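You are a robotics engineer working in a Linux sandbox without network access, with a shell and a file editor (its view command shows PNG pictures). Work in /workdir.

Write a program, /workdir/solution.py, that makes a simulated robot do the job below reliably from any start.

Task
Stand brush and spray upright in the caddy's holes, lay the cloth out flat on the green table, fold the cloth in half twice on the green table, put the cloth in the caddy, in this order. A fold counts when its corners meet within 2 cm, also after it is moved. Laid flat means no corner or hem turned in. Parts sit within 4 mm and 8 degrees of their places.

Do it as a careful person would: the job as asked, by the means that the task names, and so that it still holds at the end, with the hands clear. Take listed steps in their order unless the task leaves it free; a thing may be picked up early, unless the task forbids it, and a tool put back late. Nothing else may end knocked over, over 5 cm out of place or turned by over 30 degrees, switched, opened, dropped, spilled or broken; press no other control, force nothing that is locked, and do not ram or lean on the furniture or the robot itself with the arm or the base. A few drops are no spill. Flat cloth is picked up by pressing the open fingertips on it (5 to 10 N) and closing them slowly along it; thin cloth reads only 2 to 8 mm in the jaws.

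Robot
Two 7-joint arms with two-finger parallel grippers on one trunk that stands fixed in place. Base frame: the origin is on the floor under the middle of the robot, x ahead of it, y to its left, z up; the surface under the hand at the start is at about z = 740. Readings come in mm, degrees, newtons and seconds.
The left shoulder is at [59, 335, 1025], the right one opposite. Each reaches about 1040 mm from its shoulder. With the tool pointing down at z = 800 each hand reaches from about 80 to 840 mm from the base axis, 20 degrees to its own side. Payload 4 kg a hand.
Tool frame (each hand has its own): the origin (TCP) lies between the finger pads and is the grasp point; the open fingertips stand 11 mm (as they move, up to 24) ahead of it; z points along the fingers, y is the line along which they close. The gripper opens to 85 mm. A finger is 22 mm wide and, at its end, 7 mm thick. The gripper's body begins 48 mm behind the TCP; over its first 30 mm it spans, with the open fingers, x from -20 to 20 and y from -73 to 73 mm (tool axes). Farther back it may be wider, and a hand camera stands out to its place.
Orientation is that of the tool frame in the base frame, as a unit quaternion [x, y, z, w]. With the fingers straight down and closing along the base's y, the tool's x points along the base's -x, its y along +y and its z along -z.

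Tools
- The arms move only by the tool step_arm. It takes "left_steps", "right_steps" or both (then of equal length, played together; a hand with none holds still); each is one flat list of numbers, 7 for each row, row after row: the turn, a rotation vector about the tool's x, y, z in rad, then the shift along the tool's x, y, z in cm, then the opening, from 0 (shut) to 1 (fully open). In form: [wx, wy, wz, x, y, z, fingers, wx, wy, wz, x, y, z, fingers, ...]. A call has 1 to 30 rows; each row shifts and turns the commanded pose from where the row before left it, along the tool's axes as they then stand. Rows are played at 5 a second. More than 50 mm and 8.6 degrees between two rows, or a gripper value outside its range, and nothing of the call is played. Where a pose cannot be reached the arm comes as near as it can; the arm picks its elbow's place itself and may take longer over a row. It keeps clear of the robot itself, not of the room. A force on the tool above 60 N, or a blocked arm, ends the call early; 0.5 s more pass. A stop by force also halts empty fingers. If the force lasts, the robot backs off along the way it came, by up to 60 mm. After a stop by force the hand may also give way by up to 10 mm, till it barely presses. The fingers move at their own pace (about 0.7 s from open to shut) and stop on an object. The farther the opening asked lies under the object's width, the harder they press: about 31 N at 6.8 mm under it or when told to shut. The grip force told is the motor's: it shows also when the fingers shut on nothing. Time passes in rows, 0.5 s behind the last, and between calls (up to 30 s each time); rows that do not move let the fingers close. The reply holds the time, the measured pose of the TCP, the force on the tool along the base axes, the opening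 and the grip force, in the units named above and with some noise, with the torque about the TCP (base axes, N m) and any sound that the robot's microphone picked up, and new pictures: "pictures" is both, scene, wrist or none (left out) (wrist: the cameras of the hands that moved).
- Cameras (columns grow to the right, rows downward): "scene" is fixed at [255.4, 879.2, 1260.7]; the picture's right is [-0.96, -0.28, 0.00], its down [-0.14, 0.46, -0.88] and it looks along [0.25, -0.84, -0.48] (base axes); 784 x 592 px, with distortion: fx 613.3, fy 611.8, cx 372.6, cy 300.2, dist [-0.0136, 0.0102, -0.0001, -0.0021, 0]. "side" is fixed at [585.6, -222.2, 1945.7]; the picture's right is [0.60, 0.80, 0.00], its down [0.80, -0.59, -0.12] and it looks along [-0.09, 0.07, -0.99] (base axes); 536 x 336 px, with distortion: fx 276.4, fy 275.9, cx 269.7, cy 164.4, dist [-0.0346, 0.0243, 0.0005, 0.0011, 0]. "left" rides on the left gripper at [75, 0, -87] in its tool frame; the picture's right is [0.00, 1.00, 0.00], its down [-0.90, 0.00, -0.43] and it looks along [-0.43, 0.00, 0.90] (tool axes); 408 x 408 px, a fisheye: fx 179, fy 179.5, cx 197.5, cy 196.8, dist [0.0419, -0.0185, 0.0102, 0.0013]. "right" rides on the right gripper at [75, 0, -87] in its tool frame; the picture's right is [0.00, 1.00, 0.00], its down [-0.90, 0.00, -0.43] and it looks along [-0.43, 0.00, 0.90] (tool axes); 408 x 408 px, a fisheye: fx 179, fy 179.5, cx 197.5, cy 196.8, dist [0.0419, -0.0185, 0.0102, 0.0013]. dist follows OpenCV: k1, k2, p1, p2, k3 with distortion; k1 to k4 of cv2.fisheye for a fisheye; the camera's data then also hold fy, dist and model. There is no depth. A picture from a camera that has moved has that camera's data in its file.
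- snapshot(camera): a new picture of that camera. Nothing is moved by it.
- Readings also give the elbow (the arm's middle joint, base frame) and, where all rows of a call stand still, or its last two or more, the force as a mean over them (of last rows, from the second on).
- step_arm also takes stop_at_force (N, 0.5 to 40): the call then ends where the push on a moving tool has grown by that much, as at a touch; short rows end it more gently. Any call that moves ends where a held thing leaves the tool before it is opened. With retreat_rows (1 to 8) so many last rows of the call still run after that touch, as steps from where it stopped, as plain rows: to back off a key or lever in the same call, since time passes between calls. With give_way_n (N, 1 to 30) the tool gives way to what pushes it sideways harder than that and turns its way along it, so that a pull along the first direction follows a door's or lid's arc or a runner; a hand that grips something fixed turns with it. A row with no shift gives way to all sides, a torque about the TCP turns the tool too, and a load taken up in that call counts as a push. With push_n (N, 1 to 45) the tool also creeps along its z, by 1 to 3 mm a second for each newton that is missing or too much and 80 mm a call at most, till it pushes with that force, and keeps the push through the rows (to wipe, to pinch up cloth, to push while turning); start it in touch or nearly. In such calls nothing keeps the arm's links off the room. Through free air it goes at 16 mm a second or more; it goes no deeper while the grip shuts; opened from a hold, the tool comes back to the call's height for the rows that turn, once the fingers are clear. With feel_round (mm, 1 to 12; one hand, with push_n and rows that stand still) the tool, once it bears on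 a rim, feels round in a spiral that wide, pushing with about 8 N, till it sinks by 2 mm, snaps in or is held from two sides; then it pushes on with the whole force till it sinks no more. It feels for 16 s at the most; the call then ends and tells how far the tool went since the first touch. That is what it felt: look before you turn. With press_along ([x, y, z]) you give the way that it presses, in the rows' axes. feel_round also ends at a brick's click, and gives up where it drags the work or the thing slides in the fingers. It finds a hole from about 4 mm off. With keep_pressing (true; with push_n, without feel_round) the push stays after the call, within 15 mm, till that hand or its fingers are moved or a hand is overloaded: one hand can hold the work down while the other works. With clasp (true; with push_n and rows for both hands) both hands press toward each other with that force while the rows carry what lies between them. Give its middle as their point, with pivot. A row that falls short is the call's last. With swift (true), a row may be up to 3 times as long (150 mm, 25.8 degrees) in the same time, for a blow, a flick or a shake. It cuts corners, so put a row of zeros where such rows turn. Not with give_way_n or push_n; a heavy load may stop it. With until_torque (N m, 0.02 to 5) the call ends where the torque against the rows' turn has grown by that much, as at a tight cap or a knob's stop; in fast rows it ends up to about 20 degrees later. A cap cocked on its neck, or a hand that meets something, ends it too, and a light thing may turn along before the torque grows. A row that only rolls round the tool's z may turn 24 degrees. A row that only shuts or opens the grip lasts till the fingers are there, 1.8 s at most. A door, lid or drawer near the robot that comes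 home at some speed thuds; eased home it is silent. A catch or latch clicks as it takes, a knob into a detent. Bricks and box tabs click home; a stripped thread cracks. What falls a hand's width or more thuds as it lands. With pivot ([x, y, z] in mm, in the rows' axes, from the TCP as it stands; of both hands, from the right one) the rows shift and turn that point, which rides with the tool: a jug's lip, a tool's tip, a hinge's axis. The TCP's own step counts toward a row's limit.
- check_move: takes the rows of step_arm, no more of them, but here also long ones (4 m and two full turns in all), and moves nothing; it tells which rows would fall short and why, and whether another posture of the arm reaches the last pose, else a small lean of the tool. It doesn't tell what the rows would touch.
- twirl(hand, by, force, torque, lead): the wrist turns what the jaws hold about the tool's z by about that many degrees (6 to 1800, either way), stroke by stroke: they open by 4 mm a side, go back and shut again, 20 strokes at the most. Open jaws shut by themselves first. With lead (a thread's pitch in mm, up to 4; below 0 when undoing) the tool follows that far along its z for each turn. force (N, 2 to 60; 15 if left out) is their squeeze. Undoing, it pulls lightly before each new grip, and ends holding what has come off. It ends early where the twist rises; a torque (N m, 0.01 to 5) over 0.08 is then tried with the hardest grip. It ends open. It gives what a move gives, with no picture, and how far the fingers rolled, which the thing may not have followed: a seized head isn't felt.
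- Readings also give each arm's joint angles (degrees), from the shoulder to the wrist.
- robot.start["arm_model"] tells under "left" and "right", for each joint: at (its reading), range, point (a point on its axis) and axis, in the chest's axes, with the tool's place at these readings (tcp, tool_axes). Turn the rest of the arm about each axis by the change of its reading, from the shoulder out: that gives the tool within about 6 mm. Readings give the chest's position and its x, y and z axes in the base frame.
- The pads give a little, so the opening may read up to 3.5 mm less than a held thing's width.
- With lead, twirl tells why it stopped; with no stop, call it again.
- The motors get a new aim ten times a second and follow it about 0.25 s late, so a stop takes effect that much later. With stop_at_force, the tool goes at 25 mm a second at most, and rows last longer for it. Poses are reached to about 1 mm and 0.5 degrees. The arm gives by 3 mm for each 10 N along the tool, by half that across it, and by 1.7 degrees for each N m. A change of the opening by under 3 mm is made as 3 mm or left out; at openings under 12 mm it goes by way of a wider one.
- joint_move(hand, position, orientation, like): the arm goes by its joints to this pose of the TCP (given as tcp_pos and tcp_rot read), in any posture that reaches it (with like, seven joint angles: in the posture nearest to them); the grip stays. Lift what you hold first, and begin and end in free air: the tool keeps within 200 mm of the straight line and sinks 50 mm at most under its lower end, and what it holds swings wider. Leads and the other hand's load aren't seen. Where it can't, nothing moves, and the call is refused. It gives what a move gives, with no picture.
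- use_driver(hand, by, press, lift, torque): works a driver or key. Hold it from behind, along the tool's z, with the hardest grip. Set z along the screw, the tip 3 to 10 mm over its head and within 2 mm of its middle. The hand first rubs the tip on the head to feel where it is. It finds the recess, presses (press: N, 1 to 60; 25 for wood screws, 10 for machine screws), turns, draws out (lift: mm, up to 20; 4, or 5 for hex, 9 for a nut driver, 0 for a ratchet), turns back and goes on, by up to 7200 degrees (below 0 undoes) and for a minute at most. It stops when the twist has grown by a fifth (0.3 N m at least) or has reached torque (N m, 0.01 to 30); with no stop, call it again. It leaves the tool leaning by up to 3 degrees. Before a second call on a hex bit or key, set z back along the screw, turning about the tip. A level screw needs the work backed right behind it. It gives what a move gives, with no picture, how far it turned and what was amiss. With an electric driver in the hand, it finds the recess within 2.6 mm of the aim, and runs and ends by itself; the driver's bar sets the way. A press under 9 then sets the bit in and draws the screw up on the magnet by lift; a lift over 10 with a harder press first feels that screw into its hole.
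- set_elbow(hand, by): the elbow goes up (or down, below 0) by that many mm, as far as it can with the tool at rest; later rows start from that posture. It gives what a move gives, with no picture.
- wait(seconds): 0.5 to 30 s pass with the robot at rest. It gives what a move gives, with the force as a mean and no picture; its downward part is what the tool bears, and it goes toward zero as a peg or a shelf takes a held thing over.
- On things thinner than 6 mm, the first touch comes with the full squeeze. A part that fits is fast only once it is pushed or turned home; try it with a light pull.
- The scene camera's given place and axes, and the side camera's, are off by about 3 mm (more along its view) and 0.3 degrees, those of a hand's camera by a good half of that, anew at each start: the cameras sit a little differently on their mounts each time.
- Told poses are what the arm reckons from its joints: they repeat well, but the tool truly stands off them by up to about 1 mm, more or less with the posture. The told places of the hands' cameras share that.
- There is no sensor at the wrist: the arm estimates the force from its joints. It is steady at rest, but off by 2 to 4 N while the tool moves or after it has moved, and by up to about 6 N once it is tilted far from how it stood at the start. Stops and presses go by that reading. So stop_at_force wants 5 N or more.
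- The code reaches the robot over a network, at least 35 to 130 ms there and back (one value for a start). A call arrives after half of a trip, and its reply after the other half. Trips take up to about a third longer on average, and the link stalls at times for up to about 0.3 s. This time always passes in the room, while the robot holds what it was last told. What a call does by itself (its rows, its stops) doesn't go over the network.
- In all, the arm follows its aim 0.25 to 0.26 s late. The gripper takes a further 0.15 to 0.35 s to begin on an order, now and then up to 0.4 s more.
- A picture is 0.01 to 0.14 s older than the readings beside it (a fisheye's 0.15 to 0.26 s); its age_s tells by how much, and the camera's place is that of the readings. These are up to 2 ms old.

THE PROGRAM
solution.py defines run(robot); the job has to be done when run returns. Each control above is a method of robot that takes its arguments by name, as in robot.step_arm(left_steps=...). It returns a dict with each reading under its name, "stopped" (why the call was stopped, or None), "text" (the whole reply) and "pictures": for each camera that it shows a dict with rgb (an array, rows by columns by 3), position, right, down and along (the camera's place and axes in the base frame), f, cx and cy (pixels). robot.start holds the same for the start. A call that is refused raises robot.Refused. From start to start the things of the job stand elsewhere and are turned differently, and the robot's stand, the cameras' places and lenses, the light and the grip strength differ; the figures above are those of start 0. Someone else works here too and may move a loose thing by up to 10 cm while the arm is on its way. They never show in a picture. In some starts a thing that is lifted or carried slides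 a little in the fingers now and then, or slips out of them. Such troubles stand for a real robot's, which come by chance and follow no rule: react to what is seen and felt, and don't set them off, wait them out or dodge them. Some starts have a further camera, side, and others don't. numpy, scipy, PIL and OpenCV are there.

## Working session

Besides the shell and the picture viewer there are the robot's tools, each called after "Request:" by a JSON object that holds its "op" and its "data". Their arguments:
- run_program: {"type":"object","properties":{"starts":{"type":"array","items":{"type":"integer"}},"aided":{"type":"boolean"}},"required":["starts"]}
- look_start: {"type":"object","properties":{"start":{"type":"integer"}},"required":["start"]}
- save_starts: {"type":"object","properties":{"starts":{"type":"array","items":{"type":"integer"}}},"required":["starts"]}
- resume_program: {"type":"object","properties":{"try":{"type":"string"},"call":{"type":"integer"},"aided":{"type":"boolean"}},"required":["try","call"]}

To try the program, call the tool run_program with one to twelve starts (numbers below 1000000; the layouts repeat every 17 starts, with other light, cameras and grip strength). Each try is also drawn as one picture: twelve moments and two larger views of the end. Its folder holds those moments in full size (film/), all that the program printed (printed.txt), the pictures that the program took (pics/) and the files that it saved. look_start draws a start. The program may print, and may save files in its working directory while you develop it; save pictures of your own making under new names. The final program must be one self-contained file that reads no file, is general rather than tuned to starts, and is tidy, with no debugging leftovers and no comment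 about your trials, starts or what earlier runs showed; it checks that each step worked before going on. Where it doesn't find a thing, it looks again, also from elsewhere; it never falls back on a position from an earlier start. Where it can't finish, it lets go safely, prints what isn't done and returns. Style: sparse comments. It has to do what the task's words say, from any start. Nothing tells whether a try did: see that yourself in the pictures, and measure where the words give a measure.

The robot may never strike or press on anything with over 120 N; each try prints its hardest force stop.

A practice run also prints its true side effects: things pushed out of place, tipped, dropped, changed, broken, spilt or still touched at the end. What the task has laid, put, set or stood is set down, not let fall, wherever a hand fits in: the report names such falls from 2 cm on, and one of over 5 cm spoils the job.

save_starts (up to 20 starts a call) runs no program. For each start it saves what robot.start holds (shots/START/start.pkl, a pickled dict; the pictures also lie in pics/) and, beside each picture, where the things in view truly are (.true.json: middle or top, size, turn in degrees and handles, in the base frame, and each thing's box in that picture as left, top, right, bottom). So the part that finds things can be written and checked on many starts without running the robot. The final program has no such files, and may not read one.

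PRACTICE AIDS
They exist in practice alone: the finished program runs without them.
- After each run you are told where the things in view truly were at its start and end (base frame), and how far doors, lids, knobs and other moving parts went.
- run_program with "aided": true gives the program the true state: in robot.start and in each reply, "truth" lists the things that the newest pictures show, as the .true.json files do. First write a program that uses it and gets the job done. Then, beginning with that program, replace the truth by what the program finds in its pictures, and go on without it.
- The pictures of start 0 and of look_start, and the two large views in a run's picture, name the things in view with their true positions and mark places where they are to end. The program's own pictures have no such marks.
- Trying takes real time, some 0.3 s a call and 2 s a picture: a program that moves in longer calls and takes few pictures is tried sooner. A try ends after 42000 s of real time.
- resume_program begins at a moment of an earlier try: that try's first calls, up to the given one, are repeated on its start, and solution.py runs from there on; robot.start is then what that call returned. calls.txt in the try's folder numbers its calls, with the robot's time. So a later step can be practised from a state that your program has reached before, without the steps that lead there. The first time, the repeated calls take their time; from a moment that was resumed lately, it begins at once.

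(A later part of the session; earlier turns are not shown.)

```bash
cd /workdir/dev; wc cloth.py; sed -n 1,330p cloth.py
```

```text
  461  3412 25032 cloth.py


# ---------------------------------------------------------------- handling the cloth

def jaws(xy, height, a, w):
    """Pose that puts the middle between the fingertips at a place; open fingers are shorter."""
    return to(P(xy, TOP + height + abs(a[1]) / 5) - (TIP - 13 * (w / 85) ** 2.6) * pose_rot(a)[:, 2], a, w)


class Edge:
    """A stretch of the cloth between both hands."""

    def __init__(self, arms, apart=0):
        left, right = (arms.tip(h)[:2] for h in HANDS)
        self.centre, self.span, self.apart = (left + right) / 2, norm(left - right), apart
        self.line = 90 + wrap(heading(left - right) - 90)
        self.yaws = {h: arms.a[h][0] - self.line for h in HANDS}

    def at(self, centre, height, roll=0, line=90, span=None):
        """Leg that holds it level, the left hand toward line, with the wrists rolled ahead and leaning apart."""
        d = toward(line)
        return {h: tip_to(h, P(centre + OUT[h] * d * (span or self.span) / 2, TOP + height), self.yaws[h] + line,
                          lean=perp(d) * roll - OUT[h] * d * self.apart) for h in HANDS}

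    def lift(self, goal, height, span=None):
        """Legs that raise it and square it up on the way to a place."""
        return [self.at(self.centre + (goal - self.centre) * t, height * share, line=self.line + (90 - self.line) * t,
                        span=self.span + ((span or self.span) - self.span) * min(1, 2 * t))
                for t, share in ((0.03, 0.3), (0.15, 0.85), (0.4, 1), (0.7, 1), (1, 1))]


class ClothHands(Bench):
    camera_error, doubted = vec(0, 0, 0), False

    def true_look(self, h):
        cam = self.look(h)
        cam.p -= self.R[h] @ self.camera_error * (h == "left")
        return cam

    def shape(self, h, z=1.5):
        return Shape(self.true_look(h), (self.near - 40, self.far, self.right, self.left + 70), TOP + z)

    def view(self, h, xy, height=420, yaw=180, z=1.5):
        """The cloth from straight above, by one hand's camera; an idle hand goes out of the way."""
        idle, f = [k for k in HANDS if not self.holds(k)], other(h)
        apart = [{f: to(self.park(f)["p"])}] if f in idle and norm(self.p[h] - self.p[f]) < 230 else []
        self.move(*self.rise(idle, 110), *apart,
                  {k: self.camera_over(k, xy, height, yaw) if k == h else self.park(k) for k in idle}, REST)
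        return self.shape(h, z)

    def survey(self, at, z):
        for h in HANDS:
            self.untangle(h)
        for elsewhere in (vec(480, self.mid + 200), self.caddy.centre, vec(660, self.mid)):
            for _ in range(2):
                s = self.view("left" if at[1] > -100 else "right", at, z=z)
                if not s.area or (s.whole and norm(s.centre - at) < 130):
                    break
                at = s.centre
            if s.area:
                self.find_caddy([Sight(self.look("right"))], again=True)
                return s
            at = elsewhere
        raise Trouble("the cloth is not to be seen")

    def grip_at(self, h, xy, yaw, pitch=0, then=None, step=180):
        """Place and angles for a pinch; None where the hand does not get to it."""
        holes = [self.caddy.hole(side) for side in (1, -1)]
        if not self.on_table(xy, 15) or min(norm(xy - p) for p in holes) < 85:
            return None
        yaw = pick_yaw(h, xy, yaw, step, then, INWARD[h], holes)
        ways = (vec(yaw, pitch + p, 0) for p in sorted(range(-15, 16, 5), key=abs))
        return next(((xy, a) for a in ways if in_reach(h, P(xy, TOP), a)), None)

    def approach(self, grips, width, pile=0, seen=None):
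        """Bring the open fingertips just over the cloth, unless it has left where it was seen."""
        def at(height):
            return {h: jaws(xy, height, a, width) for h, (xy, a) in grips.items()}
        idle, first = [h for h in HANDS if not self.holds(h)], next(iter(grips))
        self.move(*self.rise(idle, 70), {**{h: self.park(h) for h in idle}, **at(110 if seen else 80)}, REST if seen else at(pile + 22))
        if seen:
            self.doubted = not self.doubted and self.shape(first).beyond(seen, grips[first][0]) > 700
            if self.doubted:
                log("   moved!")  #D
                return False
            self.move(at(pile + 22))
        self.move({**at(pile + 4), "speed": 100})
        return True

    def shut(self, hands, lift=0):
        self.move({h: to(self.p[h] + UP * lift) for h in hands}, {h: to(w=5) for h in hands}, {h: to(w=0) for h in hands})
        # The jaws squeeze from their first touch on, so a wad that gives way is held weakly.
        weak = [h for h in hands if self.holds(h) and self.last[h + "_grasp_force"] < 10]
        if weak:
            log("   weak", *["%.1f:%d" % (self.width(h), self.last[h + "_grasp_force"]) for h in weak])  #D
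            self.move({h: to(w=self.width(h) + 4) for h in weak}, {h: to(w=0) for h in weak})
        log("   pinched", *["%.1f:%d" % (self.width(h), self.last[h + "_grasp_force"]) for h in hands])  #D
        return all(map(self.holds, hands))

    def pinch(self, grips, pile=0, seen=None):
        """Press the open fingertips on the cloth and close them along it."""
        if not self.approach(grips, 40, pile, seen):
            return False
        self.move(*[{h: to(w=w) for h in grips} for w in (40, 40, *np.linspace(40, 10 + 0.75 * pile, 6))], push_n=7)
        return self.shut(grips, 3.5)

    def let_go(self, hands, width=26):
        self.move({h: to(w=width) for h in hands}, {"rows": 2}, {h: to(self.p[h] - self.R[h][:, 2] * 55) for h in hands}, speed=120)

    def put_down(self):
        """Lower whatever the hands hold to the table and let it go."""
        shut = [h for h in HANDS if self.w[h] == 0]
        high = [h for h in shut if self.holds(h) and self.tip(h)[2] > TOP + 30]
        if high:
            self.move(*self.rise(shut, 110), {h: tip_to(h, vec(480, self.mid + OUT[h] * 90, TOP + 20), self.a[h][0]) for h in high})
        if shut:
            self.let_go(shut)

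    def draw(self, edge, path, speed, y=0):
        """Take an edge through places (from the table's near edge, height, roll); tells whether it is still held."""
        if all(map(self.holds, HANDS)):
            self.move(*[edge.at(vec(self.near + x, self.mid + y), *pose) for x, *pose in path], speed=speed)
        return all(map(self.holds, HANDS))

    def comb_place(self, h):
        return vec(self.near - 60, self.mid + OUT[h] * 140)

    @staticmethod
    def comb(hang, roll=0):
        """A path that draws a hanging hem over the table's near edge, so that no corner lands pointing ahead."""
        return [(-62, hang + 20, roll), (-60, hang + 2, roll), (-25, hang - 42, roll), (60, hang - 53, roll)]


class Unfolding(ClothHands):
    tried, relaid = (), 0
    last_held, strokes = vec(1, 0), ()

    def reach_in(self, h, point, aim, back, w=None):
        """Pose of a nearly level hand, camera below, that stands back from a point."""
        yaw = INWARD[h] + OUT[h] * aim
        a = leaned(yaw, toward(yaw) * 76)
        return to(point - back * pose_rot(a)[:, 2], a, w)

    def sight_tip(self, h, top, height):
        """Find the lowest corner of the hanging cloth from two sides."""
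        views = []
        for _ in range(4):
            self.move({h: self.reach_in(h, P(top, height + 50), (-25, 15)[len(views)], 125, 85)}, REST)
            cam = self.look(h)
            tips = hanging_tips(cam, top)
            was, height = height, np.clip(tips[0][2] if tips else height + 90, TOP + 100, top[2] - 170)
            if tips and height < was + 45:
                views.append((cam.p, tips))
            if len(views) == 2:
                return lowest_tip(views, top), height
        return None, height

    def catch_corner(self, h):
        """Let the cloth hang from hand h and take its lowest corner with the other hand."""
        f, here = other(h), self.tip(h)
        top, height = vec(520, self.mid + (25 if h == "left" else -15), TOP + 520), TOP + 170
        legs = [{h: tip_to(h, top, INWARD[h]), f: self.reach_in(f, P(top, height + 50), -25, 125, 85)}, {"rows": 3}]
        if here[2] < TOP + 300:
            over = here if here[1] < self.mid - 170 else (here + top) / 2
            legs.insert(0, {h: tip_to(h, P(over, TOP + 350), (self.a[h][0] + INWARD[h]) / 2),
                            f: to(vec(480, self.mid + OUT[f] * 270, TOP + 270), (INWARD[f], 0, 0), 85)})
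        self.move(*legs)
        for back in (8, -4, -4):
            if not self.holds(h):
                break
            tip, height = self.sight_tip(f, top, height)
            note(self, "hang")  #D
            log("   tip", tip)  #D
            if tip is not None:
                grip = tip + unit(top - tip) * 27
                self.move({f: self.reach_in(f, grip, 5, 80)}, {f: self.reach_in(f, grip, 5, back), "speed": 120}, {f: to(w=0)})
                if self.holds(f):
                    return self.holds(h)
                self.move({f: to(w=85)}, {"rows": 1}, {f: self.reach_in(f, grip, 5, 125)})
        return False

    def stretch(self, edge, centre, height, most):
        """Move the hands apart till the edge is taut, and take that for its span."""
        self.move(edge.at(centre, height, span=most), stop_at_force=5, speed=25)
        edge.span = Edge(self).span - 5
        log("   taut", edge.span, "of", most)  #D

    def lay_doubled(self, h):
        """From a point in hand h and the corner below it, lay the cloth down doubled, so that a side corner shows."""
        f, edge = other(h), Edge(self)
        edge.yaws = {k: INWARD[k] - 90 for k in HANDS}
        span, middle = norm(self.tip(h) - self.p[f]), (self.tip(h) + self.tip(f)) / 2
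        start, end = vec(720, self.mid + 10), vec(max(345, self.near + 60), self.mid + 10)
        legs = []
        for t in (1 / 3, 2 / 3):
            c, d = middle + (P(start, TOP + 290) - middle) * t, rot((1, 0, 0), -OUT[h] * 90 * t) @ UP * (span - 35) / 2
            legs.append({h: tip_to(h, c + d, INWARD[h]), f: tip_to(f, c - d, INWARD[f], lean=toward(INWARD[f]) * 76 * (1 - t))})
        self.move(*legs, edge.at(start, 290, span=span - 25))
        if all(map(self.holds, HANDS)):
            self.stretch(edge, start, 290, span + 15)
            self.move(*[edge.at(start + (end - start) * t, z) for t, z in ((0.2, 256), (0.53, 147), (0.86, 41), (1, 6))], speed=200)
        return self.holds(f) and self.tip(f)[2] < TOP + 20

    def lay_flat(self, way, span=None):
        """Lift the two held corners with the hem taut between them, and lay the cloth out behind them."""
        edge, end = Edge(self), max(325 - self.near, 85)
        start = vec(self.near + (60 if way > 0 else end + 395), self.mid)
        self.move(*edge.lift(start, 315, span or SIDE - 80), {"rows": 2})
        if span:
            edge.span = span
        elif all(map(self.holds, HANDS)):
            self.stretch(edge, start, 315, SIDE - 40)
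        if way > 0:
            path = self.comb(278) + [(190, 175), (290, 70), (340, 26)]
        else:
            path = [(end + x, z) for x, z in ((390, 285), (305, 258), (175, 160), (55, 65), (0, 26))]
        # The hem hangs below the fingers: a step back lays it down pointing outward.
        self.draw(edge, path, 200)
        self.draw(edge, [(path[-1][0] - 28 * way, 4)], 80)
        self.last_held, self.strokes = vec(way, 0), ()

    def corner_grip(self, s, h, tip, inward, then=None):
        depth = next((d for d in range(28, 58, 2) if s.footing(tip + inward * d, heading(inward), 40) > 0.7), 58)
        return self.grip_at(h, tip + inward * depth, heading(inward), then=then)

    def side_corner(self, s, h):
        """The corner at the end of the hem that runs from hand h."""
        here, k = self.tip(h)[:2], int(h == "right")
        corners = [q for q in s.corners if q.seen and 65 < q.angle < 108 and 205 < norm(here - q.tip) < SIDE + 5
                   and q.tip[0] > here[0] + 100 and q.sides[k] @ unit(here - q.tip) > 0.9]
        return max(corners, key=lambda q: OUT[h] * heading(q.tip - here), default=None)

    def unfold(self, h):
        """With some of the cloth in hand h, work toward two neighbouring corners and lay it out by them."""
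        for _ in range(4):
            f = other(h)
            if not self.catch_corner(h):
                return
            if norm(self.tip(h) - self.p[f]) < 290:
                self.move({h: to(w=40)}, {"rows": 2}, {h: self.park(h)})
            elif self.lay_doubled(h):
                self.let_go([h], 30)
                s = self.view(h, vec(self.tip(f)[0] + 150, self.mid + OUT[h] * 20), 330, 180 + OUT[h] * 45)
                corner = self.side_corner(s, f)
                grip = corner and self.corner_grip(s, h, corner.tip, corner.inward, then=(self.comb_place(h), OUT[h] * 50))
                note(self, "tent", s, [grip] if grip else [])  #D
                if grip and self.pinch({h: grip}):
                    return self.lay_flat(1)
                if grip:
                    self.let_go([h])
            else:
                return
            h = f

    def hem_grips(self, s):
        """Grips just inside two sound corners with a whole hem between them, the way to lay and the span."""
        if self.relaid > 3 or s.area < 0.62 * SIDE ** 2:
            return None
        found = []
        for p, q in ((p, q) for p in s.corners for q in s.corners if min(p.worth, q.worth) > 0.25):
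            d, length = unit(q.tip - p.tip), norm(q.tip - p.tip)
            if not SIDE - 32 < length < SIDE + 12 or p.sides[0] @ d < 0.95 or q.sides[1] @ d > -0.95:
                continue
            way = 1 if d[1] > -0.2 else -1
            line, grips = 90 + wrap(heading(d * way) - 90), {}
            for h, c, along, across in (("right" if way > 0 else "left", p, *p.sides), ("left" if way > 0 else "right", q, *q.sides[::-1])):
                later = self.comb_place(h) if way > 0 else vec(340, self.mid + OUT[h] * 140)
                grips[h] = self.grip_at(h, c.tip + along * 14 + across * 30, line, then=(later, 90 - line))
            if all(grips.values()):
                worth = p.worth * q.worth + 0.1 * way + 0.2 * perp(d) @ self.last_held - max(0, SIDE - 4 - length) / 60
                found.append((worth, grips, way, np.clip(length, SIDE - 8, SIDE) - 28))
        return max(found, key=lambda x: x[0])[1:] if found else None

    def any_grip(self, s):
        """A hand and its grip on the most promising corner of the outline."""
        found = []
        spots = [(q.tip, q.inward, q.worth + 0.1 * q.seen + norm(q.tip - s.centre) / 500) for q in s.corners]
        for tip, inward, worth in spots + [(s.centre + (28, 0), vec(-1, 0), -0.5)]:
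            for h in HANDS:
                grip = self.corner_grip(s, h, tip, inward)
                if grip and abs(self.caddy.room(grip[0]) + 2) > 40:
                    again = sum(norm(grip[0] - xy) < 25 for xy in self.tried)
                    found.append((worth - norm(grip[0] - SHOULDER[h]) / 3000 - 0.5 * again, h, grip))
        if not found:
            raise Trouble("the cloth is out of reach")
        return max(found, key=lambda x: x[0])[1:]

    def open_out(self, s):
        hem = self.hem_grips(s)
        self.relaid = self.relaid + 1 if hem else 0
        if hem:
            note(self, "relay%d" % hem[1], s, hem[0].values())  #D
            if self.pinch(hem[0]):
                self.lay_flat(*hem[1:])
        else:
            h, grip = self.any_grip(s)
            self.tried += (grip[0],)
            note(self, "first", s, [grip])  #D
            if self.pinch({h: grip}, pile=10 * (self.caddy.room(grip[0]) < 0)):
                self.unfold(h)
        return vec(self.near + 270, self.mid)


class Smoothing(Unfolding):
    def free_for_finger(self, xy):
        return self.on_table(xy, 12) and self.caddy.room(xy) > 28 and all(norm(xy - self.caddy.hole(k)) > 85 for k in (1, -1))

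    def wiped_in_vain(self, end, out, slack):
        before = [was for at, way, was in self.strokes if way @ out > 0.9 and abs((end - at) @ perp(out)) < 60]
        return bool(before) and slack > before[-1] - 6

    def pick_stroke(self, s):
        """Where to hold, and from where to where to wipe, to take the most slack out of a spread cloth."""
        if s.area < 0.62 * SIDE ** 2 or len(self.strokes) > 9:
            return None
        lines = [(end, out, start + out * 25, SIDE - norm(end - start)) for end, out, start in s.chords()]
        most, blunt = max(line[3] for line in lines), max(missing for *_, missing in s.blunt_corners())
        turned_in = most > 75 or blunt > 12 or any(slack > 25 and self.wiped_in_vain(end, out, slack) for end, out, _, slack in lines)
        if turned_in and self.hem_grips(s):
            return None
        found = []
        for end, out, hold, slack in lines:
            beyond = max((k for k in range(0, int(min(slack, 90)) + 1, 2) if self.free_for_finger(end + out * k)), default=0)
            hopeless = self.wiped_in_vain(end, out, slack) or (not 18 < slack < 40 and self.wiped_in_vain(end, -out, slack))
            if slack > (28 if turned_in else 13) and beyond > slack / 2 and self.free_for_finger(hold) and not hopeless:
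                worth = slack + 12 * out @ self.last_held + norm(end - s.centre) / 5
                found.append((worth, hold, end - out * 8, end + out * beyond, slack))
        return max(found, key=lambda x: x[0], default=[0])[1:]

    def smooth(self, hold, start, end, slack):
```

```bash
cd /workdir/dev; sed -n 331,800p cloth.py
```

```text
        """One hand holds the cloth down while the other's fingertips wipe outward over the hem."""
        out, holes = unit(end - start), [self.caddy.hole(side) for side in (1, -1)]
        self.strokes += ((end, out, slack),)
        h = "left" if heading(start) > heading(hold) else "right"
        spots = {h: start, other(h): hold}
        yaws = {k: pick_yaw(k, xy, heading(out) + 90, now=self.a[k][0], shun=holes) for k, xy in spots.items()}

        def at(height):
            return {k: tip_to(k, P(xy, TOP + height), yaws[k], 0) for k, xy in spots.items()}
        self.move(*self.rise(HANDS, 90), at(110), at(24), {**at(6), "speed": 100})
        if all(norm(self.tip(k) - P(xy, TOP + 6)) < 10 for k, xy in spots.items()):
            self.move({other(h): to(), "rows": 3}, push_n=15, keep_pressing=True)
            self.move({h: to(), "rows": 3}, {h: tip_to(h, P(end, TOP + 6), yaws[h])}, push_n=6, speed=80)
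        self.move({h: to(self.p[h] + UP * 20)}, *self.rise(HANDS, 70), {k: to(w=40) for k in HANDS})


class Folding(ClothHands):
    """The left hand takes several layers at once by their faces, where they stand out over the table's left edge."""
    OVERHANG = 27
    edge = None

    def take_bearings(self, s, h="left"):
        """The same view with the hand turned round tells how far its pictures are off; then find the left edge closely."""
        if s.centre[1] > -100:
            turned = self.view(h, s.centre, yaw=0)
            error = (turned.centre - s.centre) / 2 if turned.whole else vec(0, 0)
            log("   camera", -error, "true", s.quad()[0].mean(0) - np.mean(self.robot.cloth["own_corners"], 0)[:2] if self.robot.cloth else "")  #D
            self.camera_error = self.R[h].T @ P(error * (norm(error) < 8), 0)
        near = vec(430, self.left)
        self.move({h: self.camera_over(h, near, 240, 160)}, REST)
        self.edge = vec(near[0], left_edge(self.true_look(h), near))
        log("   edge %.1f" % (self.edge[1] - T(self.robot, "green table")["top"][1] - 440))  #D

    def halve(self, s):
        """Pinch both ends of the middle line, lift the cloth till it hangs doubled and lay it down so."""
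        ends = max(s.middle_lines(), key=lambda ends: ends[0][1] - ends[1][1])
        d = unit(ends[0] - ends[1])
        grips = {h: self.grip_at(h, s.rim(p, -OUT[h] * d) - OUT[h] * d * 13, heading(d), then=(self.comb_place(h), 90 - heading(d)))
                 for h, p in zip(HANDS, ends)}
        note(self, "halve", s, [g for g in grips.values() if g])  #D
        if not all(grips.values()):
            self.open_out(s)
        elif self.pinch(grips, 0, s):
            edge = Edge(self)
            self.move(*edge.lift(vec(self.near + 40, self.mid), 175))
            self.draw(edge, self.comb(142, 18) + [(150, 45, 25), (240, 12, 30)], 140)
        return vec(self.near + 180, self.mid)

    def slide(self, s, start, turn, end, pile, h="left"):
        """Press on the cloth with two fingertips and slide it to a place, turning it on the way."""
        if not self.approach({h: (start, vec(90 - turn, 0, 0))}, 50, pile, s):
            return False
        self.move({h: to(self.p[h] - UP * 5.5), "speed": 20})
        self.move({h: to(), "rows": 2}, {h: to(P(end, self.p[h][2]), (90, 0, 0))}, push_n=6, speed=110)
        self.move({h: to(self.p[h] + UP * 50)})
        return True

    def take_faces(self, x, pile, h="left"):
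        """Scoop the drooping overhang up with the lower finger and shut the jaws on it."""
        a = leaned(180, toward(270) * 78)

        def at(out, lower, w):
            return {h: jaws(vec(x, self.edge[1] + out - w / 10), lower + w / 2, a, w)}
        aside = to(P((300, self.caddy.centre[1] - 230), TOP + 330), (INWARD[other(h)], 0, 0), 85)
        self.move({**at(70, 70, 60), other(h): aside}, at(55, -36, 60), {**at(4, -36, 60), "speed": 100})
        self.move(at(4, -22, 46), at(5, -12, 36), at(6, -5, 26), at(7, -2, 18), at(7, -1, 12))
        peek(self, "scooped", h)  #D
        if self.shut([h]) and self.width(h) > pile * 0.5:
            return True
        self.move(at(7, -12, 30), {"rows": 2}, at(55, -12, 30), at(55, 100, 30))
        return False

    def take_at_edge(self, s, rim, out, along, pile, h="left"):
        """Slide the cloth till a place on its rim stands out over the edge, and grip that side so far from its near corner.
        Gives the outline there; where the grip fails, the cloth is drawn back onto the table."""
        if not self.slide(s, rim - out * (self.OVERHANG + 20), wrap(90 - heading(out)), self.edge - (0, 20), pile):
            return None
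        for tried in (False, True):
            s = self.view(h, self.edge - (0, 90), 330, z=pile)
            note(self, "overhang", s)  #D
            if not s.area:
                return None
            near = s.side(90)[1]
            log("   over %.0f" % (near[1] - self.edge[1]), *["%.0f:%d" % (c[1] - self.edge[1], c[2] - TOP) for c in (self.robot.cloth or {}).get("own_corners", []) if c[1] > self.edge[1] - 40])  #D
            if not tried and 12 < near[1] - self.edge[1] < 60 and self.take_faces(near[0] + along, pile):
                return s
        back = sum(s.side(270)) / 2 + (0, 45)
        self.slide(s, back, 0, back - (0, 90), pile)

    def quarter(self, s, h="left"):
        """Carry the strip's left end over onto its right end, landing low so that the corners keep their places."""
        far, near = s.side(90)
        length = norm(far + near - sum(s.side(270))) / 2
        note(self, "quarter", s)  #D
        s = self.take_at_edge(s, (near + far) / 2, perp(unit(far - near)), 75, 3)
        if s:
            tip, (to_near, to_far) = self.tip(h)[:2], s.side(270)
            along = unit(to_far - to_near)
            goal = to_near + along * 75
            log("   depth", length - norm(tip - goal))  #D
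            goal += perp(along) * (length - norm(tip - goal) + 10)

            def at(share, height, lean):
                return self.held_at(tip + (goal - tip) * share, height, lean, heading(along) * share)
            self.move(at(0.03, 35, 62), at(0.2, 88, 40), at(0.5, 108, 18), at(0.78, 78, 5), at(0.95, 36, -5), speed=130)
            self.move(at(1, 17, -12), speed=80)
            self.move(at(1, 16, -50))
            peek(self, "down", h)  #D
            self.let_go([h], 16)
        return self.edge - (0, 210)

    @staticmethod
    def held_at(xy, height, lean, yaw=0, h="left"):
        return {h: tip_to(h, P(xy, TOP + height), yaw + 180, lean=toward(yaw - 90) * lean)}

    def stow(self, s, h="left"):
        """Take the packet by its open hem, and lay it into the tray from the right wall on."""
        note(self, "stow", s)  #D
        fold, corner = s.side(180)
        along = unit(fold - corner)
        if not self.take_at_edge(s, corner + along * 70, perp(along), 66, 6):
            return self.edge - (0, 150)
        self.move(*[self.held_at(self.edge - (0, y), *pose) for y, *pose in ((12, 60, 45), (70, 150, 25), (120, 190, 20))], speed=150)
        self.move(self.held_at(self.caddy.at(0, 200), 190, 30))
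        peek(self, "hung")  #D
        self.find_caddy([Sight(self.look(other(h)))], again=True)
        path = ((-128, 185, 40), (-126, 160, 40), (-88, 149, 38), (-40, 128, 36), (5, 90, 36), (40, 48, 38), (58, 22, 40))
        if self.holds(h):
            self.move(*[self.held_at(self.caddy.at(-10, left), *pose, self.caddy.yaw) for left, *pose in path], speed=140)
        peek(self, "in", "right")  #D
        return self.caddy.centre
```

```bash
cd /workdir; cat /tmp/ti.py; echo ------; cat /tmp/tw.py; echo ------; cat /tmp/curl.py; echo -----; cat dev/mock7.py; echo -----; cat dev/mock.py; cat dev/offline.py
```

```text
exec(open('/workdir/dev/offline.py').read())
from multiprocessing import Pool
def one(d):
    if not os.path.exists(d+'/log.txt'): return
    L=open(d+'/log.txt').read()
    m=re.search(r'table \((.*?)\).*true \[(.*?)\] \[(.*?)\]',L)
    if not m: return
    c=np.array(eval(m.group(2)))
    if c[0]==0: return
    true=Caddy(c[0]-190,c[1]-290,0); out=[]; lines=L.split('\n'); last=0
    for i,l in enumerate(lines):
        mm=re.match(r'  #(\d+)',l)
        if mm: last=int(mm.group(1))
        if 'in hole?' in l and len(out)<2:
            try: p=pic_of(d,last+1)
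            except ValueError: continue
            s=Sight(loadcam(p)); k=true.refit(s); item=BRUSH if 'brush' in l else SPRAY
            sol=item.solids(P(k.hole(1 if item is BRUSH else -1),TOP+4),sunk=30)
            mark=[(a,b if b==item.mark[0] else None) for a,b in sol]
            out.append('%s %s %.2f | all %.2f mark %.2f'%(item.name,k.centre-true.centre,share_seen([s],k.solids()),share_seen([s],sol),share_seen([s],mark)))
    mm=re.search(r'== \d+ first call=(\d+)',L)
    if mm:
        s=Sight(loadcam(pic_of(d,int(mm.group(1))))); k=true.refit(s); o='park %s %.2f'%(k.centre-true.centre,share_seen([s],k.solids()))
        for item in (BRUSH,SPRAY):
            sol=item.solids(P(k.hole(1 if item is BRUSH else -1),TOP+4),sunk=30)
            mark=[(a,b if b==item.mark[0] else None) for a,b in sol]
            o+=' %.2f/%.2f'%(share_seen([s],sol),share_seen([s],mark))
        out.append(o)
    return d[-11:]+' '+'  '.join(out)
with Pool(2) as P_: 
    for r in P_.map(one,sorted(glob.glob('/workdir/runs/0[34]*_start*'))):
        if r: print(r)
------
exec(open('/workdir/dev/offline.py').read())
ims=[]
for d,n in (('045_start99','09'),('031_start76','14'),('031_start74','21'),('031_start73',None),('031_start65',None),('031_start75',None)):
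    for num,tag,p,box,tc,op in surveys('/workdir/runs/'+d):
        if (n and num!=n) or (not n and not 0.2<op<0.3): continue
        cam=loadcam(p); s=Shape(cam,box,TOP+3)
        light=s.image.sum(-1); dark=(light<0.3*np.median(light[light>90]))
        hid=dark&(cv2.dilate(s.mask,disc(2))==0)&(cv2.dilate(s.mask,disc(11))>0)
        print(d,num,tag,s.whole,hid.sum(),np.median(light[light>90]),np.argwhere(hid)[:2]+s.origin, s.c.min(0),box)
        if not s.whole:
            im=np.clip(s.image*1.2,0,255).astype(np.uint8)[...,::-1].copy(); im[hid]=(0,0,255); cv2.drawContours(im,cv2.findContours(s.mask,cv2.RETR_EXTERNAL,cv2.CHAIN_APPROX_NONE)[0],-1,(0,255,255),1); ims.append(cv2.resize(im[:500][::-1,::-1],(900,500)))
if ims: cv2.imwrite('/tmp/m.png',np.hstack(ims[:2]))
------
import re,glob,json,numpy as np
np.set_printoptions(precision=0,suppress=True,linewidth=220)
def C(l): return np.array(json.loads(re.search(r'\[\[.*?\]\]',l).group(0)),float)
rows=[]
for f in sorted(glob.glob('/workdir/runs/0[34]*_start*/log.txt')):
    L=open(f).read().split('\n'); last=None; done=False
    for i,l in enumerate(L):
        m=re.match(r'== (\d+) (\w+[-\d]*)',l)
        if not m or '[[' not in l: continue
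        tag=m.group(2)
        if tag=='tent': last='T'; done=False
        elif tag.startswith('relay'): last=tag; done=False
        elif tag=='halve' and last and not done:
            c=C(l); mid=c.mean(0); z={}
            for p in c: z[('F' if p[0]>mid[0] else 'N')+('L' if p[1]>mid[1] else 'R')]=p[2]-741
            sides=np.linalg.norm(c-np.roll(c,1,0),axis=1)
            if len(z)==4: rows.append((last,f.split('/')[-2],[int(z[k]) for k in ('FL','FR','NL','NR')],sides))
            done=True
for r in sorted(rows,key=lambda r:r[0]): print(*r)
-----
import sys,os
os.makedirs('/tmp/mk_start0',exist_ok=True); os.chdir('/tmp/mk_start0')
if os.path.exists('log.txt'): os.remove('log.txt')
exec(open('/workdir/solution.py').read())
sys.path.insert(0,'/workdir/dev'); import mock, json, glob
k=int(sys.argv[1]); variant=sys.argv[2]; K=int(sys.argv[3]) if len(sys.argv)>3 else 0
TT={t['name']:t for f in glob.glob(f'/workdir/shots/{k}/pics/*.true.json') for t in json.load(open(f))['things']}
tb=TT['green table']['top']
BLUE=(55,120,200)
def sq(c,a,b,turn=0):
    d=toward(turn); return [P(vec(*c)+d*i*a/2+perp(d)*j*b/2,741.5) for i,j in ((1,1),(-1,1),(-1,-1),(1,-1))]
class Script:
    n=0; st=0; k=0; over=False
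    def held(s,m,h): return 4.0
    def polys(s,m,cam):
        hi=[h for h in HANDS if m.w[h]==0 and m.p[h][2]>1200]
        if hi:
            t=m.p[hi[0]]+24*m.R[hi[0]][:,2]; return [([t,t+vec(60,0,-250),t+vec(0,0,-400),t+vec(-60,0,-250)],BLUE)]
        if any(m.w[h]==0 for h in HANDS) and s.st==0:
            x=max(345,job.near+60); return [([vec(x,job.mid+200,741),vec(x+210,job.mid+10,741),vec(x,job.mid-180,741)],BLUE)]
        mid=job.mid; N=job.near
        c=vec(N+210,mid) if variant!='n' else vec(max(325,N+85)+150,mid)
        turn={'a':8,'r':-12,'s':0,'n':5}[variant]
        if s.over: return [(sq((430,job.edge[1]+27-(157 if s.st==2 else 78)),156,314 if s.st==2 else 156),BLUE)]
        if s.st==0: return [(sq((430,200 if variant!='r' else -60),150,120,20),BLUE)]
        if s.st==1 and s.k<4: return [(sq(c,280,315,turn) if variant!='s' else sq(c,315,280,turn),BLUE)]
        return [([None,sq((N+250 if variant!='n' else 520,mid),314,314,2),sq((N+170,mid),155,315),sq((430,job.left-210),156,156),sq(job.caddy.centre,155,155)][s.st],BLUE)]
sc=Script(); rb=Spy(mock.Mock(k,Cam,sc)); rb.cloth=None; rb.learn=lambda r:None
def jm(hand,position,orientation,like):
    log('JOINT MOVE',hand,np.round(rb._r.arm[hand].q)); a=rb._r.arm[hand]; a.q=np.array(like,float); rb._r.R[hand]=Rot.from_quat(orientation).as_matrix(); a.go(rb._r.p[hand],rb._r.R[hand]); return rb._r.reply()
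rb._r.joint_move=jm
job=Job(rb); job.stowed=False
job.near,job.far,job.right,job.left=tb[0]-345,tb[0]+345,tb[1]-440,tb[1]+440
job.caddy=Caddy(tb[0]-190,tb[1]-290,0); job.mid=max(0,job.caddy.centre[1]+107.5+215)
job.find_caddy=lambda s,again=False:True
job.move({"left": job.camera_over("left", vec(500, 200), 470, 270),"right": job.camera_over("right", vec(530, -320), 470, 90)})
def after(name,f):
    g=getattr(job,name)
    def w(*a):
        r=g(*a); f(); return r
    setattr(job,name,w)
def setst(n):
    def f(): sc.st=n; sc.k+=(n==1); sc.over=False
    return f
after('open_out',setst(1)); after('smooth',setst(1)); after('halve',setst(2)); after('quarter',setst(3)); after('stow',setst(4))
after('slide',lambda: setattr(sc,'over',True)); left_edge=lambda cam,near: near[1]; peek=lambda *a:None
job.cap=1e9; job.redo=0; job.last_held=vec(1,0)
job.do_cloth()
print('table',tb,'t',rb.t)
for l in open('log.txt'):
    if 'MOCK' in l: print('   ',l.split('|')[0][:14],l[l.index('MOCK'):].strip())
    elif l.startswith('==') or 'JOINT' in l or 'moved' in l: print(l.split()[2] if l.startswith('==') else l.strip(),end=' ')
print()
-----
"""Kinematic stand-in for the robot, to catch coding errors and unreachable poses before a real try."""
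import pickle, sys, os, math, numpy as np, cv2
from scipy.spatial.transform import Rotation as Rot
HANDS = ("left", "right")


class Arm:
    def __init__(s, m):
        s.m = {k: np.array(v, float) for k, v in m.items()}
        s.q = s.m["at"].copy()

    def fk(s, q):
        R, t, pts, axs = np.eye(3), np.array([0, 0, 1024.7]), [], []
        for i in range(7):
            p, a = s.m["point"][i], s.m["axis"][i]
            pts.append(R @ p + t); axs.append(R @ a)
            Ri = Rot.from_rotvec(a / np.linalg.norm(a) * math.radians(q[i] - s.m["at"][i])).as_matrix()
            t = t + R @ (p - Ri @ p); R = R @ Ri
        return R @ s.m["tcp"] + t, R @ s.m["tool_axes"].T, np.array(pts), np.array(axs)

    def go(s, p, R):
        for it in range(40):
            P, Q, pts, axs = s.fk(s.q)
            e = np.r_[p - P, 300 * Rot.from_matrix(R @ Q.T).as_rotvec()]
            if np.abs(e).max() < 0.3: break
            J = np.r_[np.cross(axs, P - pts).T, 300 * axs.T]
            lo, hi = s.m["range"].T
            free = np.where(np.minimum(s.q - lo, hi - s.q) < 8, 0.1, 1.0)
            Jw = J * free
            dq = free * (Jw.T @ np.linalg.solve(Jw @ Jw.T + 30 * np.eye(6), e))
            s.q = np.clip(s.q + np.degrees(dq) / max(1, np.abs(np.degrees(dq)).max() / 6), lo, hi)
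        s.pts = np.array([pts[1], pts[3], pts[5], P - 60 * Q[:, 2]])
        return np.linalg.norm(e[:3]), np.degrees(np.linalg.norm(e[3:]) / 300)


def gap(a, b):
    t = np.linspace(0, 1, 15)[:, None]
    A = np.concatenate([a[i] + (a[i + 1] - a[i]) * t for i in range(3)]); B = np.concatenate([b[i] + (b[i + 1] - b[i]) * t for i in range(3)])
    return np.linalg.norm(A[:, None] - B, axis=2).min() - 92


class Mock:
    class Refused(Exception): pass

    def __init__(s, k, Cam, script):
        s.start = pickle.load(open(f"/workdir/shots/{k}/start.pkl", "rb"))
        s.Cam, s.script, s.t, s.n = Cam, script, 0, 0
        s.arm = {h: Arm(s.start["arm_model"][h]) for h in HANDS}
        s.p = {h: np.array(s.start[h + "_tcp_pos"], float) for h in HANDS}
        s.R = {h: Rot.from_quat(s.start[h + "_tcp_rot"]).as_matrix() for h in HANDS}
        s.w = {h: 85.0 for h in HANDS}
        for h in HANDS: s.arm[h].go(s.p[h], s.R[h])
        s.truth = None

    def reply(s, text=""):
        r = {"time": round(s.t, 1), "stopped": None, "text": text, "pictures": {}, "truth": s.truth}
        for h in HANDS:
            r.update({h + "_tcp_pos": s.p[h].round(1).tolist(), h + "_tcp_rot": Rot.from_matrix(s.R[h]).as_quat().tolist(), h + "_force": [0, 0, 0], h + "_torque": [0, 0, 0],
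                      h + "_width": round(max(s.w[h], s.script.held(s, h)), 1), h + "_grasp_force": 20, h + "_joint angles": s.arm[h].q.tolist()})
        return r

    def step_arm(s, left_steps=None, right_steps=None, **o):
        rows = {h: np.reshape(x, (-1, 7)) for h, x in zip(HANDS, (left_steps, right_steps)) if x is not None}
        n = {len(x) for x in rows.values()}
        assert len(n) == 1 and 1 <= max(n) <= 30
        text = []
        for i in range(max(n)):
            for h, x in rows.items():
                k = 3 if o.get("swift") else 1
                assert np.linalg.norm(x[i, 3:6]) <= 5 * k and np.linalg.norm(x[i, :3]) <= math.radians(8.6 * k) and 0 <= x[i, 6] <= 1, (h, i, x[i])
                s.p[h] = s.p[h] + s.R[h] @ x[i, 3:6] * 10
                s.R[h] = s.R[h] @ Rot.from_rotvec(x[i, :3]).as_matrix()
                s.w[h] = x[i, 6] * 85
                e = s.arm[h].go(s.p[h], s.R[h])
                if e[0] > 2 or e[1] > 1: text.append(f"MOCK {h} row {i} short {e[0]:.0f} mm {e[1]:.0f} deg")
            g = gap(s.arm["left"].pts, s.arm["right"].pts)
            if g < 25: text.append(f"MOCK row {i} arms gap {g:.0f}")
        s.t += max(n) * 0.2 + 0.6
        return s.reply("\n".join(text[:1] + text[1:][-1:]))

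    def wait(s, seconds):
        s.t += seconds
        return s.reply()

    def snapshot(s, camera):
        pic = dict(s.start["pictures"][camera])
        if camera in HANDS:
            R = s.R[camera]
            pic.update(position=s.p[camera] + R @ [75, 0, -87], right=R @ [0, 1, 0], down=R @ [-0.9, 0, -0.43], along=R @ [-0.43, 0, 0.9])
            cam = s.Cam(pic)
            im = np.full((408, 408, 3), (150, 185, 155), np.uint8)
            for poly, colour in s.script.polys(s, cam):
                poly = np.array(poly, float)
                pts = np.concatenate([a + (b - a) * np.linspace(0, 1, 30)[:, None] for a, b in zip(poly, np.roll(poly, -1, 0))])
                cv2.fillPoly(im, [np.round(cam.project(pts) * 16).astype(np.int32)], colour, cv2.LINE_AA, 4)
            pic["rgb"] = im
        r = s.reply(); r["pictures"] = {camera: pic}
        return r
import json,glob,sys,os,pickle
for f in ('base','motion','geom','shape','see'): exec(open(f'/workdir/dev/{f}.py').read())
np.set_printoptions(precision=1, suppress=True, linewidth=200)
def loadcam(png):
    d=json.load(open(png[:-4]+'.json')); d['rgb']=cv2.imread(png)[...,::-1]; return Cam(d)
def truth(s):
    T={}
    for f in glob.glob(f'/workdir/shots/{s}/pics/*.true.json'):
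        for t in json.load(open(f))['things']:
            if 'centre' in t or t['name']!='caddy': T[t['name']]=t
    return T
def pic_of(d,call):
    snaps=[int(l.split()[0]) for l in open(d+'/calls.txt') if l.strip().endswith('snapshot')]
    pics=[p for p in sorted(glob.glob(d+'/pics/*.png'),key=lambda p:int(os.path.basename(p).split('_')[0])) if not os.path.basename(p).startswith('000')]
    return pics[snaps.index(call)]
import re
def surveys(d,tags='first|end\\d|relay-?1|wipe|halve|quarter|stow'):
    """(number, tag, cam, box, true corners, open) of each survey in a run folder"""
    L=open(d+'/log.txt').read()
    e=[int(x) for x in re.search(r'table \((.*?)\)',L).group(1).split(',')]
    snaps=[int(l.split()[0]) for l in open(d+'/calls.txt') if l.strip().endswith('snapshot')]
    pics=[p for p in sorted(glob.glob(d+'/pics/*.png'),key=lambda p:int(os.path.basename(p).split('_')[0])) if not os.path.basename(p).startswith('000')]
    for m in re.finditer(r'== (\d+) (%s) call=(\d+) .*true (\[.*\]\]) top (\S+) open (\S+)'%tags,L):
        k=max(i for i,x in enumerate(snaps) if x<=int(m.group(3)))
        yield m.group(1),m.group(2),pics[k-1],(e[0]-40,e[1],e[2],e[3]+40),np.array(eval(m.group(4)),float),float(m.group(6))
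```

```bash
cd /workdir; timeout 500 python3 /tmp/ti.py | tail -50; nproc; python3 /tmp/curl.py
```

```text
030_start53 brush [-0.8 -2.2] 0.96 | all 0.45 mark 0.58  spray [0.8 3. ] 0.91 | all 0.68 mark 0.56  park [-2.2  3. ] 0.96 0.32/0.43 0.63/0.53
030_start54 brush [ 2.2 -6. ] 0.97 | all 0.37 mark 0.52  spray [0.  4.5] 0.91 | all 0.63 mark 0.48  park [-5.2  3. ] 0.96 0.38/0.47 0.55/0.46
030_start55 brush [ 2.2 -0.8] 0.96 | all 0.45 mark 0.56  spray [0.  1.5] 0.92 | all 0.65 mark 0.54  park [ 1.5 -0.8] 0.95 0.37/0.49 0.46/0.17
030_start56 brush [ 0.8 -1.5] 0.96 | all 0.41 mark 0.53  spray [0.  0.8] 0.91 | all 0.71 mark 0.62  park [-2.2 -1.5] 0.95 0.34/0.43 0.60/0.52
030_start57 brush [-0.8 -3.8] 0.96 | all 0.52 mark 0.63  spray [1.5 1.5] 0.92 | all 0.70 mark 0.59  park [ 0.  -4.5] 0.95 0.37/0.52 0.42/0.19
030_start58 brush [ 2.2 -0.8] 0.96 | all 0.57 mark 0.69  spray [-1.5 -0.8] 0.91 | all 0.79 mark 0.76  park [2.2 0. ] 0.94 0.53/0.61 0.69/0.56
030_start59 brush [ 2.2 -3. ] 0.96 | all 0.47 mark 0.59  spray [-1.5  3. ] 0.92 | all 0.74 mark 0.65  park [-5.2  2.2] 0.96 0.27/0.35 0.60/0.54
030_start60 brush [ 3.8 -3. ] 0.96 | all 0.47 mark 0.61  spray [-1.5  0.8] 0.90 | all 0.62 mark 0.48  park [-3.8  0. ] 0.95 0.37/0.48 0.58/0.44
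030_start61 brush [ 1.5 -1.5] 0.96 | all 0.54 mark 0.60  spray [-0.8  1.5] 0.91 | all 0.76 mark 0.71  park [ 3.  -0.8] 0.95 0.44/0.53 0.59/0.34
030_start62 brush [ 0.8 -0.8] 0.95 | all 0.53 mark 0.60  spray [0.8 0.8] 0.91 | all 0.72 mark 0.67  park [ 0.8 -1.5] 0.92 0.45/0.50 0.56/0.61
030_start63 brush [ 3.  -2.2] 0.86 | all 0.38 mark 0.52  spray [-2.2  3. ] 0.92 | all 0.75 mark 0.63  park [-4.5  1.5] 0.95 0.30/0.45 0.55/0.41
030_start64 brush [ 0.8 -6. ] 0.96 | all 0.35 mark 0.47  spray [-0.8  6. ] 0.88 | all 0.62 mark 0.49  park [ 0.8 -3. ] 0.96 0.25/0.41 0.58/0.39
031_start65 brush [3.  0.8] 0.95 | all 0.53 mark 0.67  spray [-1.5  2.2] 0.89 | all 0.65 mark 0.56  park [3.  1.5] 0.92 0.34/0.49 0.38/0.09
031_start66 brush [ 0.  -2.2] 0.96 | all 0.44 mark 0.57  spray [0. 3.] 0.91 | all 0.72 mark 0.64  park [-2.2  3. ] 0.96 0.33/0.40 0.61/0.52
031_start67 brush [ 1.5 -1.5] 0.93 | all 0.52 mark 0.63  spray [-1.5  0. ] 0.89 | all 0.65 mark 0.60  park [ 1.5 -2.2] 0.94 0.32/0.48 0.55/0.44
031_start68 brush [1.5 1.5] 0.95 | all 0.42 mark 0.55  spray [-0.8 -0.8] 0.91 | all 0.71 mark 0.64  park [-0.8 -1.5] 0.95 0.37/0.52 0.63/0.56
031_start69 brush [ 3. -3.] 0.97 | all 0.43 mark 0.56  spray [-0.8  1.5] 0.91 | all 0.66 mark 0.53  park [-3.8  0. ] 0.96 0.44/0.49 0.58/0.54
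031_start70 brush [0.  1.5] 0.96 | all 0.44 mark 0.58  spray [3.  2.2] 0.89 | all 0.58 mark 0.44  park [0. 0.] 0.92 0.33/0.49 0.43/0.05
031_start71 brush [ 3.  -4.5] 0.96 | all 0.50 mark 0.64  spray [-1.5  2.2] 0.91 | all 0.66 mark 0.55  park [-3.   1.5] 0.95 0.48/0.56 0.60/0.53
031_start72 brush [ 0.8 -3.8] 0.96 | all 0.46 mark 0.58  spray [0.  4.5] 0.91 | all 0.74 mark 0.68  park [-2.2  3. ] 0.95 0.51/0.57 0.54/0.57
031_start73 brush [0.8 0. ] 0.95 | all 0.51 mark 0.62  spray [0.  2.2] 0.90 | all 0.68 mark 0.62  park [-0.8 -0.8] 0.94 0.37/0.44 0.68/0.63
031_start74 brush [ 0.8 -4.5] 0.92 | all 0.51 mark 0.65  spray [0.  1.5] 0.91 | all 0.63 mark 0.53  park [-2.2  0.8] 0.92 0.40/0.54 0.54/0.48
031_start75 brush [ 0.8 -0.8] 0.96 | all 0.50 mark 0.59  spray [-2.2 -0.8] 0.92 | all 0.76 mark 0.66  park [-0.8  0. ] 0.96 0.43/0.49 0.64/0.48
031_start76 brush [ 0.8 -0.8] 0.93 | all 0.51 mark 0.64  spray [-0.8 -0.8] 0.91 | all 0.69 mark 0.59  park [ 0.8 -0.8] 0.94 0.39/0.54 0.41/0.16
037_start77 brush [ 0.  -2.2] 0.96 | all 0.47 mark 0.65  spray [0.  2.2] 0.90 | all 0.67 mark 0.56  park [-1.5  3. ] 0.95 0.46/0.60 0.53/0.42
037_start78 brush [ 2.2 -1.5] 0.96 | all 0.50 mark 0.62  spray [-1.5  1.5] 0.91 | all 0.72 mark 0.60  park [-3.   1.5] 0.95 0.40/0.49 0.60/0.49
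037_start79 brush [0. 0.] 0.94 | all 0.50 mark 0.64  spray [-0.8 -0.8] 0.90 | all 0.62 mark 0.39  park [-1.5 -0.8] 0.94 0.21/0.39 0.46/0.18
037_start80 brush [ 0.8 -3.8] 0.91 | all 0.37 mark 0.49  spray [0.  6.8] 0.91 | all 0.67 mark 0.57  park [ 3.8 -3. ] 0.90 0.38/0.50 0.47/0.21
037_start81 brush [ 2.2 -2.2] 0.94 | all 0.44 mark 0.58  spray [-0.8  1.5] 0.85 | all 0.56 mark 0.40  park [-3.  -0.8] 0.95 0.35/0.40 0.62/0.57
037_start82 brush [3.  0.8] 0.88 | all 0.50 mark 0.63  spray [-1.5 -0.8] 0.90 | all 0.72 mark 0.66  park [3.  1.5] 0.95 0.34/0.48 0.52/0.25
037_start83 brush [ 1.5 -3. ] 0.94 | all 0.31 mark 0.42  spray [-1.5  1.5] 0.90 | all 0.69 mark 0.55  park [-3.  -0.8] 0.90 0.30/0.42 0.55/0.41
037_start84 brush [0.8 2.2] 0.83 | all 0.57 mark 0.67  spray [0.8 0. ] 0.89 | all 0.72 mark 0.68  park [-0.8  1.5] 0.94 0.38/0.54 0.61/0.47
037_start85 brush [ 1.5 -0.8] 0.95 | all 0.50 mark 0.66  spray [0.  0.8] 0.91 | all 0.74 mark 0.70  park [-1.5  0.8] 0.95 0.44/0.54 0.68/0.64
037_start86 brush [ 1.5 -3.8] 0.94 | all 0.52 mark 0.62  spray [-1.5  3.8] 0.90 | all 0.79 mark 0.75  park [ 3.  -2.2] 0.93 0.40/0.52 0.68/0.61
037_start87 brush [ 0.  -0.8] 0.96 | all 0.48 mark 0.63  spray [2.2 3. ] 0.86 | all 0.64 mark 0.50  park [ 1.5 -2.2] 0.91 0.32/0.50 0.36/0.08
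037_start88 brush [3.  2.2] 0.95 | all 0.50 mark 0.61  spray [-1.5  3.8] 0.85 | all 0.67 mark 0.64  park [3. 0.] 0.94 0.46/0.56 0.61/0.48
45_start100 brush [1.5 0. ] 0.90 | all 0.53 mark 0.65  spray [-2.2  2.2] 0.88 | all 0.67 mark 0.64  park [-3.8  0. ] 0.92 0.44/0.55 0.57/0.54
45_start103 brush [ 0.  -2.2] 0.96 | all 0.54 mark 0.65  spray [0. 3.] 0.91 | all 0.79 mark 0.76  park [-3.   2.2] 0.96 0.54/0.53 0.73/0.73
45_start104 brush [ 1.5 -0.8] 0.95 | all 0.52 mark 0.63  spray [0.  1.5] 0.91 | all 0.73 mark 0.67  park [1.5 0. ] 0.94 0.46/0.60 0.56/0.28
045_start89 brush [ 1.5 -3. ] 0.95 | all 0.50 mark 0.60  spray [0.  2.2] 0.91 | all 0.74 mark 0.66  park [ 2.2 -3. ] 0.95 0.49/0.58 0.60/0.40
045_start90 brush [ 6.  -1.5] 0.96 | all 0.46 mark 0.54  spray [-0.8  2.2] 0.91 | all 0.71 mark 0.62  park [ 6.  -0.8] 0.95 0.40/0.45 0.61/0.37
045_start92 brush [ 3.8 -0.8] 0.96 | all 0.56 mark 0.66  spray [-1.5 -0.8] 0.92 | all 0.78 mark 0.70  park [3.8 0. ] 0.95 0.51/0.59 0.58/0.41
045_start93 brush [ 1.5 -4.5] 0.97 | all 0.43 mark 0.53  spray [-0.8  3.8] 0.91 | all 0.75 mark 0.66  park [-4.5  3. ] 0.96 0.32/0.43 0.63/0.58
045_start94 brush [1.5 0. ] 0.96 | all 0.50 mark 0.59  spray [-0.8  0. ] 0.92 | all 0.74 mark 0.66  park [-2.2 -0.8] 0.95 0.38/0.49 0.61/0.50
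045_start96 brush [ 0.  -4.5] 0.96 | all 0.42 mark 0.55  spray [0.8 6.8] 0.91 | all 0.65 mark 0.58  park [ 0.8 -3. ] 0.94 0.31/0.40 0.54/0.54
045_start97 brush [ 3.  -1.5] 0.92 | all 0.33 mark 0.50
045_start98 brush [1.5 0. ] 0.97 | all 0.49 mark 0.60  spray [-1.5  1.5] 0.88 | all 0.72 mark 0.59  park [1.5 1.5] 0.95 0.36/0.53 0.61/0.43
045_start99 brush [ 3.  -0.8] 0.96 | all 0.50 mark 0.61  spray [-3.  0.] 0.92 | all 0.77 mark 0.72  park [-4.5 -1.5] 0.95 0.48/0.54 0.72/0.67
2
T 030_start58 [0, 1, 0, 0] [305. 312. 312. 311.]
T 030_start59 [3, 0, 0, 9] [307. 308. 310. 310.]
T 030_start60 [0, 12, 3, 0] [312. 314. 300. 311.]
T 030_start61 [4, 0, 3, 2] [312. 312. 310. 310.]
T 030_start63 [0, 1, 5, 0] [302. 309. 314. 316.]
T 031_start65 [3, 0, 0, 0] [308. 306. 311. 310.]
T 031_start67 [1, 2, 0, 0] [312. 305. 307. 317.]
T 031_start76 [0, 1, 2, 0] [312. 311. 303. 313.]
T 037_start77 [1, 0, 0, 10] [316. 303. 299. 311.]
T 037_start79 [1, 0, 3, 2] [315. 308. 310. 311.]
T 037_start80 [3, 7, 0, 1] [305. 310. 313. 312.]
T 037_start81 [4, 1, 0, 0] [310. 301. 308. 305.]
T 037_start83 [0, 2, 1, 0] [311. 313. 312. 314.]
T 037_start84 [1, 3, 1, 8] [314. 310. 309. 314.]
T 037_start86 [0, 0, 5, 2] [314. 312. 312. 298.]
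T 037_start87 [2, 2, 0, 0] [314. 312. 315. 316.]
T 045_start92 [1, 0, 5, 13] [304. 313. 313. 300.]
T 045_start93 [1, 0, 6, 0] [313. 314. 309. 312.]
T 045_start93 [0, 3, 0, 10] [312. 308. 312. 316.]
T 045_start96 [1, 0, 1, 5] [314. 315. 307. 311.]
T 045_start96 [0, 15, 9, 6] [308. 309. 307. 305.]
relay-1 031_start72 [1, 1, 3, 3] [312. 315. 308. 309.]
relay-1 037_start78 [0, 4, 0, 0] [310. 311. 310. 310.]
relay-1 037_start80 [1, 0, 0, 0] [307. 312. 313. 317.]
relay-1 037_start82 [1, 0, 0, 1] [312. 305. 313. 311.]
relay-1 037_start85 [4, 2, 0, 2] [305. 313. 310. 314.]
relay-1 037_start87 [8, 0, 4, 0] [307. 316. 309. 314.]
relay-1 045_start104 [14, 1, 0, 0] [310. 313. 301. 317.]
relay-1 045_start90 [10, 1, 0, 0] [318. 308. 307. 306.]
relay-1 045_start90 [5, 3, 0, 0] [310. 313. 313. 303.]
relay-1 045_start94 [16, 0, 0, 4] [309. 314. 309. 307.]
relay1 031_start66 [1, 2, 3, 0] [310. 315. 308. 307.]
relay1 031_start69 [0, 0, 0, 5] [307. 306. 312. 316.]
relay1 031_start70 [1, 0, 3, 0] [309. 313. 315. 309.]
relay1 031_start73 [0, 0, 12, 1] [317. 304. 299. 312.]
relay1 031_start74 [0, 1, 0, 2] [304. 309. 317. 311.]
relay1 031_start75 [2, 2, 11, 0] [304. 317. 310. 303.]
relay1 037_start77 [3, 4, 0, 1] [311. 311. 303. 309.]
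relay1 037_start78 [0, 2, 0, 0] [313. 304. 309. 313.]
relay1 037_start81 [1, 3, 11, 3] [309. 306. 311. 312.]
relay1 037_start82 [0, 3, 0, 0] [316. 312. 307. 309.]
relay1 037_start84 [3, 7, 0, 0] [311. 314. 306. 302.]
relay1 037_start88 [0, 1, 0, 1] [309. 309. 310. 317.]
relay1 037_start88 [0, 0, 2, 2] [303. 308. 311. 316.]
relay1 045_start100 [1, 0, 2, 2] [309. 316. 311. 304.]
relay1 045_start89 [3, 0, 0, 6] [309. 311. 314. 303.]
relay1 045_start92 [4, 0, 0, 12] [305. 300. 316. 306.]
relay1 045_start98 [2, 0, 0, 2] [312. 307. 304. 310.]
relay1 045_start99 [1, 0, 11, 0] [312. 304. 297. 311.]
```

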